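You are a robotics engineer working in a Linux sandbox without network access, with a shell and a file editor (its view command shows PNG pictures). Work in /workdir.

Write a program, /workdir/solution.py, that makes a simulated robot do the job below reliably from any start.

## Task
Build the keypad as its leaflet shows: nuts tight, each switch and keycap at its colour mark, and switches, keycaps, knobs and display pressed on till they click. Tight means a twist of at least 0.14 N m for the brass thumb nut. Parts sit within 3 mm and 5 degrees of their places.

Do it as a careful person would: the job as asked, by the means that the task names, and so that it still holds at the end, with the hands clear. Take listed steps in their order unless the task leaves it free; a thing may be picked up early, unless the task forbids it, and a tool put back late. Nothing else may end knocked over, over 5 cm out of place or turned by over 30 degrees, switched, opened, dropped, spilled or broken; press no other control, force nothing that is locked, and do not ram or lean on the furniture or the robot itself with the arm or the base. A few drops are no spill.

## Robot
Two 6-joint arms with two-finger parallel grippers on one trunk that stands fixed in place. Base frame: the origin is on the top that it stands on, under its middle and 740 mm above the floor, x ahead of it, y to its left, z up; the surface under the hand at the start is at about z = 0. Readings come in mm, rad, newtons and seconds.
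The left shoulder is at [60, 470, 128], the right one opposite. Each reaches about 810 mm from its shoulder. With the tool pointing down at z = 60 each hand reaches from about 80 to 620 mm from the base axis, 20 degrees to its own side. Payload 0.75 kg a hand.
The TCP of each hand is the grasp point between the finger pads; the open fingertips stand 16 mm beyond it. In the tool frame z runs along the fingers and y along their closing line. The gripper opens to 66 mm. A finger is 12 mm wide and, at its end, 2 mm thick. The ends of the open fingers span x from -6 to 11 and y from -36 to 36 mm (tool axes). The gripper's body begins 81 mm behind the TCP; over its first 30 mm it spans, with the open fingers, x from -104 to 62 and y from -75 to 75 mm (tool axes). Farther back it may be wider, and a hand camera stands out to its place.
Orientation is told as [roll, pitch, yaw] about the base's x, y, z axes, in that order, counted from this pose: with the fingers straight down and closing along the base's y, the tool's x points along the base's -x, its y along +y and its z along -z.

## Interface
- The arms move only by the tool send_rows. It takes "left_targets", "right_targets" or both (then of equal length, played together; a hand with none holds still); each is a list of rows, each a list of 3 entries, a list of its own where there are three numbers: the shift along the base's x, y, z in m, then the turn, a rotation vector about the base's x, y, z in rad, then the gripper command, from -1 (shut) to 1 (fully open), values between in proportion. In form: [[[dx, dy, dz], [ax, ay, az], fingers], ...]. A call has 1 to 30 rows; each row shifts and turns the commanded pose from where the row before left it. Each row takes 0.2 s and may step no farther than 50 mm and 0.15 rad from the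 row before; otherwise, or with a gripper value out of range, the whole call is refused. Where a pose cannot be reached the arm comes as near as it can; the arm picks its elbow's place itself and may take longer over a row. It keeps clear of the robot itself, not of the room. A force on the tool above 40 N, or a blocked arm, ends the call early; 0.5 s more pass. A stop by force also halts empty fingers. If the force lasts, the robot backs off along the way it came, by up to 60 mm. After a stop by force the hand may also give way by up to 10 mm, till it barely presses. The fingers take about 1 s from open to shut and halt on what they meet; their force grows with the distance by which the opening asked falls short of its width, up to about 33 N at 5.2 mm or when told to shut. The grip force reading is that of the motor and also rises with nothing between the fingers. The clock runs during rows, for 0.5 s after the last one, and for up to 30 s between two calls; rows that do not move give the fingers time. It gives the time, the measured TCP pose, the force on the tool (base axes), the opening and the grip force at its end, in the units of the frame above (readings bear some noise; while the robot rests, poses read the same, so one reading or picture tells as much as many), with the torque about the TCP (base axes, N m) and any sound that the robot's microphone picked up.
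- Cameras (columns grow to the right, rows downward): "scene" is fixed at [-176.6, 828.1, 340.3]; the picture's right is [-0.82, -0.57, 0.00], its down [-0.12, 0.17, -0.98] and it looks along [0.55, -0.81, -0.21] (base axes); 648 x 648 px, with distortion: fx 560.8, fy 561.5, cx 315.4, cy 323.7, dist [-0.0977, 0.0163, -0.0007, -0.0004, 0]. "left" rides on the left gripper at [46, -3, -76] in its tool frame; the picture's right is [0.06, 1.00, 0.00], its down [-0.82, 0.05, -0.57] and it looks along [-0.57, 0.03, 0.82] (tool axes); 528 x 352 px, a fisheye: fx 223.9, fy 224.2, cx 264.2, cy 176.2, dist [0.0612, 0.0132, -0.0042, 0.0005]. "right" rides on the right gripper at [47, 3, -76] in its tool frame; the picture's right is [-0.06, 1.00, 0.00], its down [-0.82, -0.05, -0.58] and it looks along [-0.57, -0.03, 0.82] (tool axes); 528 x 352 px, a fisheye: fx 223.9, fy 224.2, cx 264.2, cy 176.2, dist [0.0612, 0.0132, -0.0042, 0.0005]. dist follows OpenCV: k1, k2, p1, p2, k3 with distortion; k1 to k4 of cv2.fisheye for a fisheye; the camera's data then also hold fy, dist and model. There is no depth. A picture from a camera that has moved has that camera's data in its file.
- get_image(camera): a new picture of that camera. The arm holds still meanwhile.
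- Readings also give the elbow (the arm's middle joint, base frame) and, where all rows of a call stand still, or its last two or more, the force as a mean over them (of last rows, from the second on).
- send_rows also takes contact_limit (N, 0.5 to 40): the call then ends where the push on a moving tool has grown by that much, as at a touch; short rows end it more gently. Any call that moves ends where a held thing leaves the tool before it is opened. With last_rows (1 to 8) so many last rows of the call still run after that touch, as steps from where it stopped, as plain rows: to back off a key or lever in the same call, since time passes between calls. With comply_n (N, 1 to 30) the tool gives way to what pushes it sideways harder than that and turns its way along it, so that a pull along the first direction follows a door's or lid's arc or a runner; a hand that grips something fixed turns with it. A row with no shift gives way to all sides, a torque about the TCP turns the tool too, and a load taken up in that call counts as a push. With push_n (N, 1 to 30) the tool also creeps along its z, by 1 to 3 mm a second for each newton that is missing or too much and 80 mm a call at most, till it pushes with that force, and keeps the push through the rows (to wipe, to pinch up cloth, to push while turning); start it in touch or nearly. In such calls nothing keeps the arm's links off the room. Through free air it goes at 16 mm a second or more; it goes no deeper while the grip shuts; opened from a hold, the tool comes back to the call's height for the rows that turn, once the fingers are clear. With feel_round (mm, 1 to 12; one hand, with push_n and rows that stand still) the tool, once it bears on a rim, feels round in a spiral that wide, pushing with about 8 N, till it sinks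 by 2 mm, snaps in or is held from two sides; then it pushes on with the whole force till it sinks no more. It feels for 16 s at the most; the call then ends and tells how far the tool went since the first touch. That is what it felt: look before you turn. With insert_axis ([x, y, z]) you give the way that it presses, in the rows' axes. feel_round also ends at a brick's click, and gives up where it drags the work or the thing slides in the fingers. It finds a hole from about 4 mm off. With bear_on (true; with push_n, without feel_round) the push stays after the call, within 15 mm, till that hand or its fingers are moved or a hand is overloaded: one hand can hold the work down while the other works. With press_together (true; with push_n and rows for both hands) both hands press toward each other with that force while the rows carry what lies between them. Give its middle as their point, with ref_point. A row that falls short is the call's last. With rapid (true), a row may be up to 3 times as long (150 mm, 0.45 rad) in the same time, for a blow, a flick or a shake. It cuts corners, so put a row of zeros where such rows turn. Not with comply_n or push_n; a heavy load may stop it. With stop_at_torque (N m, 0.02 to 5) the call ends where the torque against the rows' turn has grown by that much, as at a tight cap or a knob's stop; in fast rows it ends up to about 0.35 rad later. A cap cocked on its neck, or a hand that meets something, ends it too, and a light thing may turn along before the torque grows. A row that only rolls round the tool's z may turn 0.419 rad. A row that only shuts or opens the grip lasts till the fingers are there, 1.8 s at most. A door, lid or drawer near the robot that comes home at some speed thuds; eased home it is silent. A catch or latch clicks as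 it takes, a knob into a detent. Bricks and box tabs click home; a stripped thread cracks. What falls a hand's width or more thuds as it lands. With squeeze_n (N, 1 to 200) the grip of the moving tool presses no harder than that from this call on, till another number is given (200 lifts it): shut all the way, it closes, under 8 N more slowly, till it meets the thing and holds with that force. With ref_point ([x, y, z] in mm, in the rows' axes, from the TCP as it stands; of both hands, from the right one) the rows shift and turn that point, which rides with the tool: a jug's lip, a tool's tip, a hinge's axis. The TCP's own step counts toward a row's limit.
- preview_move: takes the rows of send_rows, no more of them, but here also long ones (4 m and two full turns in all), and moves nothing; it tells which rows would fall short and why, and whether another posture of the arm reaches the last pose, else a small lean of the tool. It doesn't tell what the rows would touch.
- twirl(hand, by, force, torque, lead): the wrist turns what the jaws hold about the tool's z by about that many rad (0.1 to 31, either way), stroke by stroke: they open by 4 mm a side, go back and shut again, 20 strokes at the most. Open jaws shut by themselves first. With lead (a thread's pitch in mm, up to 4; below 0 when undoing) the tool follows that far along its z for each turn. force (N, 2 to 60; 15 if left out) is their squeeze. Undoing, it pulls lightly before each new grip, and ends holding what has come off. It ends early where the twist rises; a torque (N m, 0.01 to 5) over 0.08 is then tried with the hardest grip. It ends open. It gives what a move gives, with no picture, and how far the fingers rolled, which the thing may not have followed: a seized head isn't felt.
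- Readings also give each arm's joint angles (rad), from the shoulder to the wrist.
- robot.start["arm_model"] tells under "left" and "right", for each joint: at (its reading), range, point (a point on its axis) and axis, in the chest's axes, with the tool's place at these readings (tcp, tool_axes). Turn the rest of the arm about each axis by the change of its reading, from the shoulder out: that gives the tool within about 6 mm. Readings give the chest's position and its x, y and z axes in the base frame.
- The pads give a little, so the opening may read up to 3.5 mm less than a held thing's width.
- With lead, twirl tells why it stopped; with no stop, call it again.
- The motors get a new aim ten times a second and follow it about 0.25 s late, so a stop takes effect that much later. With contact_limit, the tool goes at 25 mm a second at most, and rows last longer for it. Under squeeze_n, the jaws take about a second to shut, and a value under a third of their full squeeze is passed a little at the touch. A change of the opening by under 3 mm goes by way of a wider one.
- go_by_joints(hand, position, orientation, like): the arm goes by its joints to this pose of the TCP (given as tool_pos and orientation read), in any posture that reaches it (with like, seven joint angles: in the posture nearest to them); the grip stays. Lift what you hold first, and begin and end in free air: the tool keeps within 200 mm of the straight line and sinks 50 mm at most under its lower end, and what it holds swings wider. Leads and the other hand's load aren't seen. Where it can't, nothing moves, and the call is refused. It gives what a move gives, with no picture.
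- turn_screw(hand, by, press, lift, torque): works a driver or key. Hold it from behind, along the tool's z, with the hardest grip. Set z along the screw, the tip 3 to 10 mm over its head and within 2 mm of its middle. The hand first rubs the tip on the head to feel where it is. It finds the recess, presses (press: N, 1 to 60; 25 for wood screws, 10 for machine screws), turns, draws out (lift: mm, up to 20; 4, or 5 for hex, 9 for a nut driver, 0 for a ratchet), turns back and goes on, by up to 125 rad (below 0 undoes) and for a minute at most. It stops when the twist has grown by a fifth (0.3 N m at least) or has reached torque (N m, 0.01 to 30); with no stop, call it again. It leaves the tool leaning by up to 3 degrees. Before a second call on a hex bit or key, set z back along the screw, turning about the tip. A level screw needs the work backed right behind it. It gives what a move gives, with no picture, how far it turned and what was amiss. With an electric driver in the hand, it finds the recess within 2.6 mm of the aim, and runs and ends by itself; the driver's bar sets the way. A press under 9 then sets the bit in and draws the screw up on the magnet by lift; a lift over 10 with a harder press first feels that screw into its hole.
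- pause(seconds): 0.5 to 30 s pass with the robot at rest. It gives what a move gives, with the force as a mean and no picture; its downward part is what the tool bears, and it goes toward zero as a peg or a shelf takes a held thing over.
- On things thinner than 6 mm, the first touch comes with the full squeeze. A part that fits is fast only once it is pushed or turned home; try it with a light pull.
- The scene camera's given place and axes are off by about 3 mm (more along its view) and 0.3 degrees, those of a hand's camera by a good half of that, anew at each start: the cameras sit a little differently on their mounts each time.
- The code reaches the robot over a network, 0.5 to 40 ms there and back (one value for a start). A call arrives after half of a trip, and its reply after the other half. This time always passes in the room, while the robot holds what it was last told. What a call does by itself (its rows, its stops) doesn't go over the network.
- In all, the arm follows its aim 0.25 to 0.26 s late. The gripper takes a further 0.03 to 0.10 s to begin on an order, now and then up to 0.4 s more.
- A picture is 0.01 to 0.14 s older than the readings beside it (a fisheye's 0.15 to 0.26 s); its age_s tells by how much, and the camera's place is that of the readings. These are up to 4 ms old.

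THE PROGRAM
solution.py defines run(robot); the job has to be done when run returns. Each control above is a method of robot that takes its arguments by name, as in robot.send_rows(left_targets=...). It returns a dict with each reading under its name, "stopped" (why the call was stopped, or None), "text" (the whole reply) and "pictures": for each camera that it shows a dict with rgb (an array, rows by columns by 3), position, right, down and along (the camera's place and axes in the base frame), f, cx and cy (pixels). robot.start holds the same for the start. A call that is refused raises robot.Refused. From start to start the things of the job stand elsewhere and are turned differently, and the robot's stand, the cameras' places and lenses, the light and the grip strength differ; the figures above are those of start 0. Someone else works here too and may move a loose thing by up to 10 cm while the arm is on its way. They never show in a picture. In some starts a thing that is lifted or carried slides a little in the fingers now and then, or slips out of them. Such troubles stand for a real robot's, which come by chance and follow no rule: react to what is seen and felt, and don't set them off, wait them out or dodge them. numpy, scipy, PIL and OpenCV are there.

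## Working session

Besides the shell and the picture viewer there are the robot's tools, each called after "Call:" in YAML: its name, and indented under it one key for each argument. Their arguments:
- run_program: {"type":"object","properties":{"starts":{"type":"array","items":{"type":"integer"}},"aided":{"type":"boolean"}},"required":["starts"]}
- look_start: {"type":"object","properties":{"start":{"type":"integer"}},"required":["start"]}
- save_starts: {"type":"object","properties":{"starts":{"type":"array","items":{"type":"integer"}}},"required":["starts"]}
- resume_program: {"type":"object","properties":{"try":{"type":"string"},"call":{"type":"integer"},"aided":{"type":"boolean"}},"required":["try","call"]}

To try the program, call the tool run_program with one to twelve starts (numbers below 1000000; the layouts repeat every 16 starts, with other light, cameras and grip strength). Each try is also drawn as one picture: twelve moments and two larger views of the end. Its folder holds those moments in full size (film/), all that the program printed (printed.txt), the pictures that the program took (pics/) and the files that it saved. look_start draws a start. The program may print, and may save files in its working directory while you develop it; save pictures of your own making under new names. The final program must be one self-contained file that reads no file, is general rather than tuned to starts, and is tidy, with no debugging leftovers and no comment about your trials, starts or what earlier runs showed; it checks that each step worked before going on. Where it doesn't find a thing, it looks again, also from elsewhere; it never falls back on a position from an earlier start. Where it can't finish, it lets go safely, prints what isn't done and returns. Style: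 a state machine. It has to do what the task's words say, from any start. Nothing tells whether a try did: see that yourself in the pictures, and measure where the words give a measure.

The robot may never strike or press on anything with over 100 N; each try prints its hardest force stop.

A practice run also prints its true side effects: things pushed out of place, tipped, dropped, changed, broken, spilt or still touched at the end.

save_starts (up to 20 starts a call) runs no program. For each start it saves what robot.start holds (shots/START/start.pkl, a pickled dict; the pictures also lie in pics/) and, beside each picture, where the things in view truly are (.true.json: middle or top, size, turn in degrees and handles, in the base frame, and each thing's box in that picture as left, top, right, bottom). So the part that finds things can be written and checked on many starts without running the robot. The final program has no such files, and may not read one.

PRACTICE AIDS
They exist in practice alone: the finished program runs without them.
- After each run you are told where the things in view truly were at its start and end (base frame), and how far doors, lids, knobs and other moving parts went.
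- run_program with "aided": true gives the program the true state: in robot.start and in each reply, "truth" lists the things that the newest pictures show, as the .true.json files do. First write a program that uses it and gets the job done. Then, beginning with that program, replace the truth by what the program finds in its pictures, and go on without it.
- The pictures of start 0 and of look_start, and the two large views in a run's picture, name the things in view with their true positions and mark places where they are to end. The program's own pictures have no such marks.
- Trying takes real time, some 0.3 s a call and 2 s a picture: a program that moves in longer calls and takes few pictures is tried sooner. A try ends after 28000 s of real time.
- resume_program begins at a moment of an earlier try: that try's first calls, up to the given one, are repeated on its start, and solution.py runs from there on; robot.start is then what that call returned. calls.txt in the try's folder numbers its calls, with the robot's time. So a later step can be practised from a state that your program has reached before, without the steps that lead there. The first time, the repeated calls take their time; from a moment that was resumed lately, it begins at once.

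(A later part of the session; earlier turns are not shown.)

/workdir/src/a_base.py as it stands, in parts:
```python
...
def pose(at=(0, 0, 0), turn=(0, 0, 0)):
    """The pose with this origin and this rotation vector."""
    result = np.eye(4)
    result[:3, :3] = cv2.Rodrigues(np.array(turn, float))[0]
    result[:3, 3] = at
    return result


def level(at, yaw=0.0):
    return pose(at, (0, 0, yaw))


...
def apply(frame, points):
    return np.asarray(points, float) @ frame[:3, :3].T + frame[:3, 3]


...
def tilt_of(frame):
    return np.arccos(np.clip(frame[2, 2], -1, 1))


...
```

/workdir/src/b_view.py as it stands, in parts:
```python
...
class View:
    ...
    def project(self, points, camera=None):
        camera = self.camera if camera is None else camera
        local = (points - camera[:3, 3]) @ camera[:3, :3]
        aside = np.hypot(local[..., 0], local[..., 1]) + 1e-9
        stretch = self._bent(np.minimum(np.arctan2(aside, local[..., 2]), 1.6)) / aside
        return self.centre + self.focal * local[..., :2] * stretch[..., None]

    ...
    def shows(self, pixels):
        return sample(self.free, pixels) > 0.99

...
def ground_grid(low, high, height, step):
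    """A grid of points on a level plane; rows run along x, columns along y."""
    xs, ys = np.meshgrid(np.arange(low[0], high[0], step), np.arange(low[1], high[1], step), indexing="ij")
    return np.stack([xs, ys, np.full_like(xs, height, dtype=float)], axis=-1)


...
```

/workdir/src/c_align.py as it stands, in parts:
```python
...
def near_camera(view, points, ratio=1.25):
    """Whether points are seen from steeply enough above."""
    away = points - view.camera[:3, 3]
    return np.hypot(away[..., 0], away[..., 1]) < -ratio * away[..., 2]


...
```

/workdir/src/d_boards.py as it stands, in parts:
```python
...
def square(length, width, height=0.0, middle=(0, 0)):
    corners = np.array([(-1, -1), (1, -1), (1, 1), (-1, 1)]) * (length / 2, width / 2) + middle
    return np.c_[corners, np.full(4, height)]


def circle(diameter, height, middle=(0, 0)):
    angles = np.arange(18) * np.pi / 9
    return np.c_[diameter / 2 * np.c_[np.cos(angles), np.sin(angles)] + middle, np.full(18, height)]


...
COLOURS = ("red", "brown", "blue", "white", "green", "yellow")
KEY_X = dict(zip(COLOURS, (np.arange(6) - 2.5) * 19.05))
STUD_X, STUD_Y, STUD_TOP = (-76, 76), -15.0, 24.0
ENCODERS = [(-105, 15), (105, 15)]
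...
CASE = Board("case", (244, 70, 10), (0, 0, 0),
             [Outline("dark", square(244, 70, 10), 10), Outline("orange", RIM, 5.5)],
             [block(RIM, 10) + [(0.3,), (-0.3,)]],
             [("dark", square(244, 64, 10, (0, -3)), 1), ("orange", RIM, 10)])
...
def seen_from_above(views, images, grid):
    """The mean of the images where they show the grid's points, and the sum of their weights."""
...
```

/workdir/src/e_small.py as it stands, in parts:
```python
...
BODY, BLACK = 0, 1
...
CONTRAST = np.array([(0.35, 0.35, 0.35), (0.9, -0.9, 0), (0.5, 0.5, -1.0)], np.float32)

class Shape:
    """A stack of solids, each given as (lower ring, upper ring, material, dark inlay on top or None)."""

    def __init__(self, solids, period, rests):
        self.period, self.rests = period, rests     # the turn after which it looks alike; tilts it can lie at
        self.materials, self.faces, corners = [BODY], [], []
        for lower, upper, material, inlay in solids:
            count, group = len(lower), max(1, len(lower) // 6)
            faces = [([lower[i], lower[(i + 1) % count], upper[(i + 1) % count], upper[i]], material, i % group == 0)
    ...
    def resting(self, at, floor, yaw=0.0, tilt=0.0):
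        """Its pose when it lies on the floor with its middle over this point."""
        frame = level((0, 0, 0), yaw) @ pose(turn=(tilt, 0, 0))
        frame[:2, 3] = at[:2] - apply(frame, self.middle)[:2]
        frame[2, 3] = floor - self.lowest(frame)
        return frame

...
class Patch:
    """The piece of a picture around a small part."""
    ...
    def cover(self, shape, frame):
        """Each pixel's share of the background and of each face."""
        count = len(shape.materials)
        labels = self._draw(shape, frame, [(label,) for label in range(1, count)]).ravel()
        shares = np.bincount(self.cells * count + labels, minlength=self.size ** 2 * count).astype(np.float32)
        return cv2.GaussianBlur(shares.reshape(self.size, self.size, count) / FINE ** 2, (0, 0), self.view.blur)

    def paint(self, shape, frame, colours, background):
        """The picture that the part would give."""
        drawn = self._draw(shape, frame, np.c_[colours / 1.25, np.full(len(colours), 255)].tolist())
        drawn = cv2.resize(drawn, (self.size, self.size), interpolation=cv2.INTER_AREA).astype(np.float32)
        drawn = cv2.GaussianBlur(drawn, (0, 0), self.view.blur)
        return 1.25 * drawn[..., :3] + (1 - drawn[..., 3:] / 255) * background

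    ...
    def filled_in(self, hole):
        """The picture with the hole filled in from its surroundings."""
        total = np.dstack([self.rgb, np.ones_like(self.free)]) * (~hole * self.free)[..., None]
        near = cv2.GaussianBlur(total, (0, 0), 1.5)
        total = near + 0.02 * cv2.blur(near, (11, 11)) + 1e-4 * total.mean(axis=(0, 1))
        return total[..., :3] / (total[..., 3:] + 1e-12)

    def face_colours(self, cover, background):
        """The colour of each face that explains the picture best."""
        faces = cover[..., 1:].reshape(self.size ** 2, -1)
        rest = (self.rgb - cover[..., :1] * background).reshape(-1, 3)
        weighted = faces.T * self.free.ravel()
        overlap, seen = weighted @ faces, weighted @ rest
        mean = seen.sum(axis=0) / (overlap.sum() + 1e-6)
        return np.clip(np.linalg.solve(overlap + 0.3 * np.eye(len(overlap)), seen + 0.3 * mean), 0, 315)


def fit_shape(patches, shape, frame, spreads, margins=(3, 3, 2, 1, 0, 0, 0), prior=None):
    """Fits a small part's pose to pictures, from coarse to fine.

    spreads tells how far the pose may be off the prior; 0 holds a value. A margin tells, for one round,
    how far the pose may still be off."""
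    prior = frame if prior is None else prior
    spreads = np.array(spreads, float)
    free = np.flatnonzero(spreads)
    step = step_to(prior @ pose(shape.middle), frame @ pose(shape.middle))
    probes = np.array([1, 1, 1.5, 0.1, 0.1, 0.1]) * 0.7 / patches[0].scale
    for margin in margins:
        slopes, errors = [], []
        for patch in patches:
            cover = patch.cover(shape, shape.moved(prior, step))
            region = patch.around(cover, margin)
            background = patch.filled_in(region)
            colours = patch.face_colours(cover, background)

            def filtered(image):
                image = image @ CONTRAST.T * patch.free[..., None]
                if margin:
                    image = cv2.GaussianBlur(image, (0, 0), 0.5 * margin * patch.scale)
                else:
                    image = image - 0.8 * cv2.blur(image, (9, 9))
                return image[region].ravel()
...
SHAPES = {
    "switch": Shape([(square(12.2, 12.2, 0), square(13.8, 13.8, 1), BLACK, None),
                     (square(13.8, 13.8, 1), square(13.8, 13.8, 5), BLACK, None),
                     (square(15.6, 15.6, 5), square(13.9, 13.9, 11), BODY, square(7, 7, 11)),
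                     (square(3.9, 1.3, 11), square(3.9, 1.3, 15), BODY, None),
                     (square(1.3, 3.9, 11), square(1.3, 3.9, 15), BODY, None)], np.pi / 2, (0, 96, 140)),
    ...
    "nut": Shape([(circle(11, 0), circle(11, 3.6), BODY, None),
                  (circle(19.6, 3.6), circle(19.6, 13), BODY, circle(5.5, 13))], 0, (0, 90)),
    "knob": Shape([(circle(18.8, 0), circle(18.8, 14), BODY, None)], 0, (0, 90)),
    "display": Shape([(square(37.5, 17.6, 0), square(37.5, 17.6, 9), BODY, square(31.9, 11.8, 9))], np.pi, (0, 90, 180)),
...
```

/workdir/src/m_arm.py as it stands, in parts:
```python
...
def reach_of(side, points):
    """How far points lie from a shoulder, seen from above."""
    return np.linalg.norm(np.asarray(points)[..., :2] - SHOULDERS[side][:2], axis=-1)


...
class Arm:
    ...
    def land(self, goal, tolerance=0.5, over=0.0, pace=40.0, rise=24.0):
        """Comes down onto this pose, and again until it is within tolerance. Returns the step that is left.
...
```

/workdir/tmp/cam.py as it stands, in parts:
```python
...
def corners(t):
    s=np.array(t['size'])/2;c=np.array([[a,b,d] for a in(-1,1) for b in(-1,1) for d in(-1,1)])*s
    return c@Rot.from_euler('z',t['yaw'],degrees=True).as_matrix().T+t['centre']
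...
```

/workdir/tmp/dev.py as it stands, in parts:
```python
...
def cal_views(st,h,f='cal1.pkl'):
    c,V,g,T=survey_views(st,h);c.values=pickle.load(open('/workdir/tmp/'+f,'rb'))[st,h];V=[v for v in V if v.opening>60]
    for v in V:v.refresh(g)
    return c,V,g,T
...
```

```bash
cd /workdir
cat >> src/e_small.py <<'E'
E
python - <<'E'
s=open('/workdir/src/e_small.py').read()
s=s.replace('''class Shape:''','''# The colour of each paint where the mat is MAT_GREY, and the least and the most light that it gives back.
PAINTS = {"red": ((172, 58, 52), 0.35, 1.5), "brown": ((118, 71, 48), 0.35, 1.4), "blue": ((56, 90, 160), 0.35, 1.5),
          "white": ((188, 182, 172), 0.5, 1.5), "green": ((60, 126, 68), 0.35, 1.5),
          "yellow": ((188, 150, 52), 0.35, 1.5), "brass": ((140, 103, 30), 0.25, 2.0),
          "grey": ((150, 149, 148), 0.3, 1.7), "purple": ((100, 62, 160), 0.3, 1.5), "black": ((40, 39, 38), 0.2, 1.3)}


def nearest_shade(colours, paint):
    """The nearest colours that a paint can take in light, shade and gloss."""
    colour, least, most = PAINTS[paint]
    metric = CONTRAST.T @ CONTRAST
    toward, white = metric @ colour / (colour @ metric @ colour), metric.sum(axis=0) / metric.sum()
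    gloss = 0
    for _ in range(4):
        shade = np.clip((colours - gloss) @ toward, least, most)[..., None] * colour
        gloss = np.clip((colours - shade) @ white, 0, 50)[..., None]
    return shade + gloss


def misfit(difference):
    """A robust measure of colour differences."""
    return np.log1p(np.sum((difference @ CONTRAST.T) ** 2, axis=-1) / 15 ** 2)


def shaded(background, rgb):
    """The background, darkened where a shadow explains the picture better."""
    share = np.sum(rgb * background, axis=-1) / (np.sum(background ** 2, axis=-1) + 1)
    return background * np.clip(share, 0.75, 1)[..., None]


class Shape:''')
s=s.replace('''    def face_colours(self, cover, background):
        """The colour of each face that explains the picture best."""''','''    def face_colours(self, cover, background, shape, paint):
        """The colour of each face that explains the picture best, kept near what its paint can look like."""''')
s=s.replace('''        return np.clip(np.linalg.solve(overlap + 0.3 * np.eye(len(overlap)), seen + 0.3 * mean), 0, 315)
''','''        colours = np.linalg.solve(overlap + 0.3 * np.eye(len(overlap)), seen + 0.3 * mean)
        allowed = np.where(shape.materials[1:, None] == BLACK, nearest_shade(colours, "black"),
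                           nearest_shade(colours, paint))
        return np.clip(allowed + np.clip(colours - allowed, -6, 6), 0, 315)
''')
s=s.replace("def fit_shape(patches, shape, frame,","def fit_shape(patches, part, frame,").replace("    prior = frame if prior is None else prior\n","    shape, prior = SHAPES[part[0]], frame if prior is None else prior\n").replace("colours = patch.face_colours(cover, background)","colours = patch.face_colours(cover, background, shape, part[1])")
s=s.replace('(circle(19.6, 3.6), circle(19.6, 13), BODY, circle(5.5, 13))], 0, (0, 90))','(circle(19.6, 3.6), circle(19.6, 13), BODY, circle(5.5, 13))], 0, (0, 90, 180))').replace('BODY, None)], 0, (0, 90))','BODY, None)], 0, (0, 90))')
open('/workdir/src/e_small.py','w').write(s)
s=open('/workdir/src/d_boards.py').read()
s=s.replace("STUD_X, STUD_Y, STUD_TOP = (-76, 76), -15.0, 24.0","MAT_TOP, RACK_TOP, CASE_FEET = 8.0, 20.0, 2.0\nSTUD_X, STUD_Y, STUD_TOP = (-76, 76), -15.0, 22.0")
open('/workdir/src/d_boards.py','w').write(s)
E
cat > src/f_find.py <<'E'


# ---------------------------------------------------------------- finding the small parts

# Each part is (kind, paint, number), in the leaflet's order.
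PARTS = ([("nut", "brass", k) for k in (0, 1)] + [(kind, colour, 0) for kind in ("switch", "cap") for colour in COLOURS]
         + [("display", "purple", 0)] + [("knob", "grey", k) for k in (0, 1)])


def find_mat(views):
    """The corners of the grey mat."""
    grid = ground_grid((60, -520), (510, 520), MAT_TOP, 4.0)
    rgb, weights = seen_from_above(views, [view.rgb for view in views], grid)
    grey = (np.ptp(rgb, axis=2) < 0.2 * rgb.max(axis=2)) & (rgb.max(axis=2) > 90) & (weights > 0)
    grey = cv2.morphologyEx(grey.astype(np.uint8), cv2.MORPH_OPEN, np.ones((9, 9), np.uint8))
    _, labels, stats, _ = cv2.connectedComponentsWithStats(grey)
    large = (grey > 0) & (stats[labels, cv2.CC_STAT_AREA] > 1000)
    return cv2.boxPoints(cv2.minAreaRect(grid[large][:, :2].astype(np.float32)))


def inside(corners, point):
    """How far a point lies inside a polygon; below 0 outside."""
    return cv2.pointPolygonTest(np.array(corners[:, :2], np.float32), (float(point[0]), float(point[1])), True)


def strangeness(view):
    """How much each pixel differs from the ground around it."""
    total = cv2.blur(np.dstack([view.rgb, np.ones_like(view.free)]) * view.free[..., None], (41, 41))
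    filled = np.where(view.free[..., None] > 0, view.rgb, total[..., :3] / (total[..., 3:] + 1e-6))
    width = int(55 * view.focal[0] / view.camera[2, 3]) | 1
    ground = cv2.medianBlur(np.clip(filled * 0.8, 0, 255).astype(np.uint8), min(width, 151)) / np.float32(0.8)
    return misfit(view.rgb - shaded(ground, view.rgb)).astype(np.float32)


def blobs(views, region=BENCH):
    """The places where something small stands out from the ground, the clearest first."""
    cell = 1.5
    grid = ground_grid(region[0], region[1], 13, cell)
    image = seen_from_above(views, [strangeness(view) for view in views], grid)[0]
    image = cv2.GaussianBlur(image, (0, 0), 5 / cell) - cv2.GaussianBlur(image, (0, 0), 14 / cell)
    peaks = (image == cv2.dilate(image, np.ones((19, 19), np.uint8))) & (image > 0.12)
    return grid[peaks][np.argsort(-image[peaks])]


def clear_views(views, at, count):
    """The nearest views that show all of a small part here."""
    ring = at + circle(26, 0)
    usable = [view for view in views if near_camera(view, at, 1.3) and view.shows(view.project(ring)).mean() > 0.85]
    return sorted(usable, key=lambda view: np.linalg.norm(view.camera[:3, 3] - at))[:count]


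class Spot:
    """A place that may hold a small part, as a few pictures show it."""

    def __init__(self, views, at, radius=15.0):
        self.at = at
        self.patches = [Patch(view, at, radius + 9) for view in views]
        self.discs, self.grounds = [], []
        for patch in self.patches:
            rows, columns = np.indices(patch.free.shape) - patch.size // 2
            disc = np.hypot(rows, columns) < radius * patch.scale
            self.discs.append(disc & (patch.free > 0))
            self.grounds.append(shaded(patch.filled_in(disc), patch.rgb))
        self.empty = self._total(misfit(p.rgb - ground) for p, ground in zip(self.patches, self.grounds)) + 1e-6

    def _total(self, misfits):
        return sum(values[disc].sum() / patch.scale ** 2 for values, disc, patch in zip(misfits, self.discs, self.patches))

    def paint_share(self, paint):
        """How much of what stands out here could be this paint, or black."""
        return 1 - self._total(np.min([misfit(p.rgb - other) for other in
                                       (ground, nearest_shade(p.rgb, paint), nearest_shade(p.rgb, "black"))], axis=0)
                               for p, ground in zip(self.patches, self.grounds)) / self.empty

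    def share(self, part, frame):
        """How much of what stands out here the part explains in this pose."""
        shape, misfits = SHAPES[part[0]], []
        for patch, ground in zip(self.patches, self.grounds):
            colours = patch.face_colours(patch.cover(shape, frame), ground, shape, part[1])
            misfits.append(misfit(patch.rgb - patch.paint(shape, frame, colours, ground)))
        return 1 - self._total(misfits) / self.empty

    def fit(self, part, floors, tilts):
        """The share and the pose of the best way in which the part may rest here."""
        shape, seeds = SHAPES[part[0]], []
        for floor, tilt in itertools.product(floors, tilts):
            period = shape.period if tilt in (0, 180) else 2 * np.pi
            frames = [shape.resting(self.at, floor, yaw, np.radians(tilt)) for yaw in np.arange(0, period + 1e-6, np.pi / 6)]
            seeds += [(self.share(part, frame), frame) for frame in frames[:max(len(frames) - 1, 1)]]
        fits = []
        for _, frame in sorted(seeds, key=lambda seed: -seed[0])[:1 if tilts == (0,) else 3]:
            turns = bool(shape.period) or tilt_of(frame) > 0.1
            frame = fit_shape(self.patches, part, frame, (5, 5, 2, 0, 0, 0.5 * turns), (4, 3, 2, 1, 0))
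            fits.append((self.share(part, frame), frame))
        return max(fits, key=lambda entry: entry[0])


def floors_at(mat, at):
    """The heights on which a small part may rest here."""
    depth = inside(mat, at)
    return [height for height, possible in ((MAT_TOP, depth > -12), (0.0, depth < 6)) if possible]


def identify(views, at, mat, wanted):
    """For each of the wanted parts that may lie here: how well it fits, and its pose."""
    views = clear_views(views, at, 2)
    if not views:
        return {}
    spot = Spot(views, at)
    paints = {paint: spot.paint_share(paint) for paint in PAINTS if paint != "black"}
    likely = [part for part in wanted if paints[part[1]] > max(paints.values()) - 0.12 and part[2] == 0]
    if spot.empty < 60 * len(views) or not likely:
        return {}
    spots = {part: Spot(views, at, 24) if part[0] == "display" else spot for part in likely}
    fits = {part: spots[part].fit(part, floors_at(mat, at), (0,)) for part in likely}
    if max(share for share, _ in fits.values()) < 0.6:
        for part in likely:
            share, frame = spots[part].fit(part, floors_at(mat, at), SHAPES[part[0]].rests[1:])
            if share - 0.04 > fits[part][0]:
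                fits[part] = share - 0.04, frame
    return fits
E
cat > tmp/t17.py <<'E'
from dev import *
for st in map(int,sys.argv[1:]):
    c,V,g,T=cal_views(st,'right');VL=cal_views(st,'left')[1];t0=time.process_time()
    mat=find_mat(V+VL);B=blobs(V,np.array([(0,-600),(525,60)]));t=T['keypad case'];cs=apply(level(t['centre'],np.radians(t['yaw'])),square(244,70))
    B=[b for b in B if inside(cs,b)<-8 and reach_of('right',b)>95 and np.hypot(*b[:2])>60]
    out=[]
    for b in B:
        f=identify(V,b,mat,PARTS);near=[(n,t['tilt']) for n,t in T.items() if np.linalg.norm(np.array(t['centre'][:2])-b[:2])<17 and 'case' not in n]
        out.append((b,f,near))
    pickle.dump((mat,out),open(f'id{st}.pkl','wb'));print(st,mat.round().tolist(),len(B),'%.1fs'%(time.process_time()-t0))
    if len(sys.argv)<4:
        for b,f,near in out: print(b[:2],near,[(k[0],k[1],round(s,2),int(np.degrees(tilt_of(F)))) for k,(s,F) in sorted(f.items(),key=lambda e:-e[1][0])][:3])
E
cd tmp; (python t17.py 0 > o1.txt 2>&1 & python t17.py 14 > o2.txt 2>&1; wait); cat o1.txt o2.txt | sed 's/np.float64//g'
```

```text
0 [[180.0, -420.0], [480.0, -420.0], [480.0, 436.0], [180.0, 436.0]] 64 260.2s
[ 342.  -304.5] [] [('cap', 'yellow', (0.72), 0), ('switch', 'yellow', (0.52), 0), ('nut', 'brass', (0.44), 0)]
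[ 280.5 -198. ] [('red keycap', 0)] [('cap', 'red', (0.85), 0), ('switch', 'red', (0.61), 0)]
[ 303.  -250.5] [('blue keycap', 0)] [('cap', 'blue', (0.85), 0), ('switch', 'blue', (0.62), 0)]
[ 363. -216.] [('brass thumb nut-11', 0)] [('nut', 'brass', (0.85), 0), ('cap', 'yellow', (0.61), 0), ('switch', 'yellow', (0.59), 0)]
[ 363.  -163.5] [('brass thumb nut-9', 0)] [('nut', 'brass', (0.59), 0), ('cap', 'yellow', (0.56), 0), ('switch', 'yellow', (0.5), 0)]
[ 292.5 -340.5] [('brown keycap', 0)] [('cap', 'brown', (0.84), 0), ('switch', 'brown', (0.67), 0)]
[ 250.5 -345. ] [('green key switch', 0)] [('switch', 'green', (0.48), 0), ('cap', 'green', (0.43), 0)]
[ 205.5 -364.5] [('blue key switch', 0)] [('switch', 'blue', (0.75), 0), ('cap', 'blue', (0.54), 0)]
[ 318. -444.] [('white keycap', 0)] [('cap', 'white', (0.8), 0), ('switch', 'white', (0.64), 0)]
[  16.5 -577.5] [] []
[ 136.5 -328.5] [('red key switch', 0)] [('switch', 'red', (0.65), 0), ('cap', 'red', (0.43), 0)]
[418.5 -75. ] [] [('display', 'purple', (0.84), 0)]
[ 166.5 -150. ] [('brown key switch', 144)] [('switch', 'brown', (0.63), 0), ('cap', 'brown', (0.63), 0), ('nut', 'brass', (0.6), 0)]
[420.  -94.5] [] [('display', 'purple', (0.47), 0)]
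[ 276. -135.] [] [('cap', 'green', (0.82), 0), ('switch', 'green', (0.64), 0)]
[ 124.5 -174. ] [('yellow key switch', 0)] [('nut', 'brass', (0.24), 0), ('cap', 'yellow', (0.2), 101), ('switch', 'yellow', (0.11), 96)]
[ 219. -270.] [('white key switch', 0)] [('switch', 'white', (0.62), 0), ('cap', 'white', (0.11), 0)]
[ 364.5 -268.5] [] [('cap', 'white', (0.6), 102), ('switch', 'white', (0.5), 0)]
[432.   46.5] [] [('switch', 'green', (0.42), 0), ('cap', 'green', (0.36), 102)]
[ 85.5 -22.5] [] []
[466.5  45. ] [] [('cap', 'green', (0.68), 0), ('switch', 'green', (0.61), 0)]
[   0.  -382.5] [] [('cap', 'brown', (0.33), 102), ('switch', 'brown', (0.3), 96)]
[484.5   0. ] [] [('cap', 'brown', (0.39), 102), ('cap', 'yellow', (0.22), 102), ('switch', 'yellow', (0.08), 0)]
[ 466.5 -412.5] [] [('knob', 'grey', (0.53), 90), ('cap', 'white', (0.51), 0), ('switch', 'white', (0.46), 0)]
[ 424.5 -286.5] [] [('cap', 'white', (0.61), 180), ('switch', 'white', (0.44), 0)]
[ 193.5 -418.5] [] [('switch', 'white', (0.42), 96), ('knob', 'grey', (0.42), 90), ('cap', 'white', (0.37), 0)]
[484.5 -33. ] [] [('cap', 'brown', (0.53), 0), ('cap', 'yellow', (0.35), 102), ('switch', 'brown', (0.16), 0)]
[ 484.5 -144. ] [] [('cap', 'brown', (0.57), 102), ('cap', 'yellow', (0.36), 102), ('switch', 'brown', (0.2), 0)]
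[ 177.  -124.5] [] [('cap', 'brown', (0.52), 102), ('cap', 'yellow', (0.46), 102), ('switch', 'brown', (0.29), 0)]
[  25.5 -369. ] [] [('switch', 'brown', (0.15), 96), ('cap', 'brown', (-0.45), 102), ('nut', 'brass', (-0.53), 90)]
[ 486. -348.] [] [('cap', 'brown', (0.55), 102), ('cap', 'yellow', (0.4), 102), ('switch', 'brown', (0.27), 0)]
[ 226.5 -424.5] [] [('cap', 'brown', (0.35), 102), ('nut', 'brass', (0.13), 90), ('switch', 'brown', (0.04), 96)]
[ 484.5 -246. ] [] [('cap', 'brown', (0.46), 102), ('cap', 'yellow', (0.26), 102), ('switch', 'brown', (0.12), 0)]
[ 106.5 -372. ] [] [('switch', 'yellow', (0.31), 140), ('switch', 'brown', (0.31), 140), ('nut', 'brass', (0.2), 90)]
[ 484.5 -279. ] [] [('cap', 'brown', (0.66), 0), ('cap', 'yellow', (0.51), 0), ('switch', 'brown', (0.3), 0)]
[ 484.5 -201. ] [] [('cap', 'brown', (0.6), 102), ('cap', 'yellow', (0.58), 102), ('nut', 'brass', (0.37), 90)]
[ 81.  -61.5] [] [('cap', 'brown', (0.38), 102), ('switch', 'brown', (0.05), 96)]
[ 345.  -424.5] [] [('cap', 'brown', (0.28), 102), ('nut', 'brass', (0.19), 90), ('switch', 'brown', (-0.05), 0)]
[ 283.5 -423. ] [] [('cap', 'brown', (0.15), 102), ('nut', 'brass', (0.05), 90), ('switch', 'brown', (0.04), 96)]
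[ 393. -423.] [] [('cap', 'brown', (0.13), 102), ('nut', 'brass', (-0.07), 90), ('switch', 'brown', (-0.2), 96)]
[  49.5 -352.5] [] [('cap', 'brown', (0.58), 102), ('cap', 'yellow', (0.44), 102), ('nut', 'brass', (0.2), 90)]
[ 144.  -535.5] [] []
[85.5 13.5] [] []
[ 145.5 -403.5] [] [('cap', 'brown', (0.29), 101), ('switch', 'brown', (0.01), 96)]
[ 474.  -541.5] [] [('cap', 'yellow', (0.11), 101), ('cap', 'brown', (-0.14), 102), ('nut', 'brass', (-0.33), 90)]
[ 22.5 -96. ] [] [('cap', 'brown', (0.36), 102), ('cap', 'yellow', (0.33), 101), ('switch', 'yellow', (-0.1), 0)]
[123.  -16.5] [] []
[ 178.5 -312. ] [] [('cap', 'brown', (0.5), 0), ('cap', 'yellow', (0.29), 0), ('switch', 'brown', (0.29), 0)]
[ 178.5 -210. ] [] [('cap', 'brown', (0.43), 102), ('cap', 'yellow', (0.38), 102), ('nut', 'brass', (-0.04), 90)]
[177.  -9.] [] [('cap', 'brown', (0.18), 102), ('cap', 'white', (-0.17), 102), ('knob', 'grey', (-0.33), 90)]
[ 165.  -499.5] [] [('switch', 'brown', (0.07), 96), ('switch', 'yellow', (0.02), 140), ('cap', 'brown', (-0.24), 102)]
[ 162.  -433.5] [] [('switch', 'brown', (0.16), 96), ('cap', 'brown', (-0.02), 102), ('nut', 'brass', (-0.17), 90)]
[ 180. -240.] [] [('cap', 'yellow', (0.43), 102), ('cap', 'brown', (0.43), 102), ('nut', 'brass', (0.17), 90)]
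[ 499.5 -543. ] [] []
[192.  -40.5] [] [('knob', 'grey', (0.8), 0)]
[177.   34.5] [] [('knob', 'grey', (-0.61), 90), ('cap', 'white', (-0.68), 102), ('cap', 'brown', (-0.8), 102)]
[  34.5 -160.5] [] [('cap', 'brown', (0.22), 102), ('cap', 'yellow', (-0.17), 101), ('switch', 'brown', (-0.39), 0)]
[ 163.5 -466.5] [] [('switch', 'brown', (0.35), 140), ('cap', 'brown', (0.04), 102), ('nut', 'brass', (-0.09), 90)]
[196.5  39. ] [] [('knob', 'grey', (0.81), 0)]
[126.   25.5] [] [('cap', 'white', (-2.78), 102), ('cap', 'brown', (-3.58), 102), ('switch', 'brown', (-4.45), 0)]
[  31.5 -216. ] [] [('cap', 'brown', (0.37), 102), ('cap', 'yellow', (-0.09), 102), ('switch', 'brown', (-0.13), 0)]
[ 523.5 -544.5] [] []
[129.   58.5] [] [('cap', 'white', (-3.62), 102), ('cap', 'brown', (-4.91), 0), ('display', 'purple', (-5.06), 90)]
[ 523.5 -528. ] [] [('cap', 'yellow', (0.45), 0), ('cap', 'brown', (0.41), 0), ('nut', 'brass', (0.07), 180)]
14 [[184.0, -416.0], [484.0, -416.0], [484.0, 448.0], [184.0, 448.0]] 56 176.5s
[ 307.5 -310.5] [] [('cap', 'yellow', (0.83), 0), ('switch', 'yellow', (0.61), 0), ('nut', 'brass', (0.43), 0)]
[ 322.5 -184.5] [('red keycap', 0)] [('cap', 'red', (0.88), 0), ('switch', 'red', (0.7), 0)]
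[ 303.  -247.5] [('blue keycap', 0)] [('cap', 'blue', (0.89), 0), ('switch', 'blue', (0.68), 0)]
[ 253.5 -277.5] [('red key switch', 0)] [('switch', 'red', (0.85), 0), ('cap', 'red', (0.56), 0)]
[ 397.5 -174. ] [('brass thumb nut-9', 0)] [('nut', 'brass', (0.86), 0), ('cap', 'yellow', (0.67), 0), ('switch', 'yellow', (0.65), 0)]
[ 363. -216.] [('brass thumb nut-11', 0)] [('nut', 'brass', (0.87), 0), ('cap', 'yellow', (0.65), 0), ('switch', 'yellow', (0.63), 0)]
[ 294.  -142.5] [] [('cap', 'green', (0.85), 0), ('switch', 'green', (0.78), 0)]
[ 265.5 -382.5] [('blue key switch', 0)] [('switch', 'blue', (0.83), 0), ('cap', 'blue', (0.54), 0)]
[ 304.5 -346.5] [('brown keycap', 0)] [('cap', 'brown', (0.85), 0), ('switch', 'brown', (0.81), 0)]
[ 174. -216.] [('yellow key switch', 132)] [('switch', 'yellow', (0.6), 139), ('nut', 'brass', (0.48), 90), ('cap', 'yellow', (0.4), 0)]
[ 330.  -379.5] [('white keycap', 0)] [('cap', 'white', (0.75), 0), ('switch', 'white', (0.73), 0)]
[ 121.5 -355.5] [('green key switch', 0)] [('switch', 'green', (0.74), 0), ('cap', 'green', (0.36), 0)]
[ 409.5 -231. ] [] [('display', 'purple', (0.57), 0)]
[ 171.  -160.5] [('brown key switch', 96)] [('nut', 'brass', (0.48), 90), ('switch', 'brown', (0.47), 0), ('cap', 'brown', (0.4), 102)]
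[ 219.  -247.5] [('white key switch', 0)] [('switch', 'white', (0.74), 0), ('cap', 'white', (0.16), 0), ('knob', 'grey', (-0.03), 0)]
[481.5  16.5] [] [('cap', 'brown', (0.65), 102), ('cap', 'yellow', (0.47), 102), ('switch', 'brown', (0.37), 0)]
[ 466.5 -409.5] [] [('cap', 'white', (0.61), 0), ('knob', 'grey', (0.6), 0), ('switch', 'white', (0.46), 0)]
[ 190.5 -412.5] [] [('knob', 'grey', (0.78), 0), ('cap', 'white', (0.75), 0), ('switch', 'white', (0.69), 0)]
[ 382.5 -358.5] [] [('switch', 'white', (0.69), 0), ('cap', 'white', (0.58), 0)]
[172.5  40.5] [] [('switch', 'brown', (0.51), 0), ('cap', 'brown', (0.5), 0)]
[85.5  3. ] [] []
[   0.  -379.5] [] [('cap', 'brown', (0.49), 101), ('switch', 'brown', (0.34), 96)]
[130.5  58.5] [] [('cap', 'white', (0.49), 102), ('knob', 'grey', (0.41), 90), ('switch', 'white', (-0.06), 0)]
[ 396.  -313.5] [] [('cap', 'white', (0.6), 0), ('switch', 'white', (0.55), 0)]
[ 480.  -169.5] [] [('cap', 'brown', (0.44), 0), ('cap', 'yellow', (0.06), 0), ('switch', 'brown', (-0.13), 0)]
[480.  -55.5] [] [('cap', 'brown', (0.21), 102), ('switch', 'brown', (-0.16), 0)]
[ 175.5 -127.5] [] [('cap', 'brown', (0.67), 102), ('cap', 'yellow', (0.53), 102), ('switch', 'brown', (0.1), 0)]
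[ 483. -255.] [] [('cap', 'brown', (0.49), 102), ('cap', 'yellow', (0.19), 0), ('switch', 'brown', (0.08), 0)]
[ 483. -291.] [] [('cap', 'brown', (0.6), 102), ('cap', 'yellow', (0.41), 102), ('switch', 'brown', (0.24), 0)]
[  18.  -373.5] [] [('switch', 'brown', (0.47), 140), ('cap', 'brown', (0.15), 0), ('nut', 'brass', (-0.17), 0)]
[ 483. -213.] [] [('cap', 'brown', (0.58), 0), ('cap', 'yellow', (0.26), 0), ('switch', 'brown', (0.14), 0)]
[ 486. -357.] [] [('cap', 'brown', (0.7), 0), ('cap', 'yellow', (0.55), 0), ('switch', 'brown', (0.44), 0)]
[ 483. -111.] [] [('cap', 'brown', (0.38), 102), ('switch', 'brown', (0.07), 0)]
[ 223.5 -423. ] [] [('cap', 'brown', (0.28), 102), ('switch', 'brown', (0.23), 96), ('nut', 'brass', (0.08), 90)]
[ 331.5 -420. ] [] [('cap', 'brown', (0.19), 102), ('nut', 'brass', (0.1), 90), ('switch', 'brown', (-0.05), 96)]
[ 132. -387.] [] [('switch', 'brown', (0.42), 96), ('cap', 'brown', (0.42), 102), ('switch', 'yellow', (0.33), 96)]
[ 81. -48.] [] [('cap', 'brown', (0.07), 102), ('switch', 'brown', (-0.06), 96), ('cap', 'yellow', (-0.37), 101)]
[ 138.  -529.5] [] []
[ 394.5 -421.5] [] [('cap', 'brown', (0.08), 102), ('switch', 'brown', (-0.15), 96), ('nut', 'brass', (-0.23), 90)]
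[  43.5 -354. ] [] [('cap', 'brown', (0.59), 102), ('switch', 'brown', (0.41), 0), ('cap', 'yellow', (0.4), 0)]
[ 157.5 -429. ] [] [('switch', 'brown', (0.36), 140), ('cap', 'brown', (0.09), 102), ('nut', 'brass', (-0.23), 0)]
[ 157.5 -504. ] [] [('switch', 'brown', (0.58), 140), ('cap', 'brown', (0.4), 102), ('nut', 'brass', (0.36), 90)]
[ 283.5 -420. ] [] [('switch', 'brown', (-0.1), 96), ('cap', 'brown', (-0.19), 102), ('nut', 'brass', (-0.48), 90)]
[ 177. -330.] [] [('cap', 'brown', (0.53), 102), ('cap', 'yellow', (0.38), 102), ('switch', 'brown', (0.2), 0)]
[ 457.5 -556.5] [] []
[ 21. -96.] [] [('cap', 'brown', (0.43), 101), ('cap', 'yellow', (0.02), 101), ('switch', 'yellow', (-0.47), 0)]
[  0. -87.] [] []
[ 523.5 -558. ] [] []
[  19.5 -319.5] [] []
[127.5   0. ] [] [('display', 'purple', (-1.37), 90), ('cap', 'brown', (-2.59), 0), ('cap', 'white', (-3.02), 102)]
[276.  33.] [] [('knob', 'grey', (0.85), 0)]
[ 163.5 -468. ] [] [('switch', 'brown', (0.33), 96), ('nut', 'brass', (-0.14), 90), ('cap', 'brown', (-0.22), 102)]
[  27.  -232.5] [] [('cap', 'brown', (-1.21), 102), ('switch', 'brown', (-2.47), 0), ('cap', 'yellow', (-2.7), 102)]
[204.   40.5] [] [('knob', 'grey', (0.84), 0)]
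[  30.  -205.5] [] [('cap', 'brown', (-0.01), 102), ('switch', 'brown', (-0.54), 0), ('cap', 'yellow', (-0.81), 0)]
[ 469.5 -520.5] [] []
```

```bash
cd /workdir; ls; ls src tmp | head -100; wc -l src/*.py
```

```text
pics
runs
shots
solution.py
src
start0
tmp
src:
a_base.py
b_view.py
c_align.py
d_boards.py
e_small.py
f_find.py
m_arm.py

tmp:
F.pkl
__pycache__
a.png
base.py
cal1.pkl
cam.py
dev.py
exp.py
f0.py
f1.py
f2.py
f3.py
fing.pkl
id0.pkl
id14.pkl
k1.py
kin.py
lay_a.png
lay_b.png
mont.py
mounts.pkl
o1.py
o1.txt
o2.txt
plot.py
poses14.pkl
poses2.pkl
poses6_18.pkl
poses6_2.pkl
sheet.py
sheet0.png
sheet1.png
sheet2.png
sheet3.png
t1.py
t10.py
t11.py
t12.py
t13.py
t14.py
t15.py
t16.py
t17.py
t2.py
t3.py
t4.py
t5.py
t6.py
t7.py
t8.py
t9.py
v0.py
v1.py
  153 src/a_base.py
  158 src/b_view.py
   84 src/c_align.py
  197 src/d_boards.py
  197 src/e_small.py
  121 src/f_find.py
  148 src/m_arm.py
 1058 total
```

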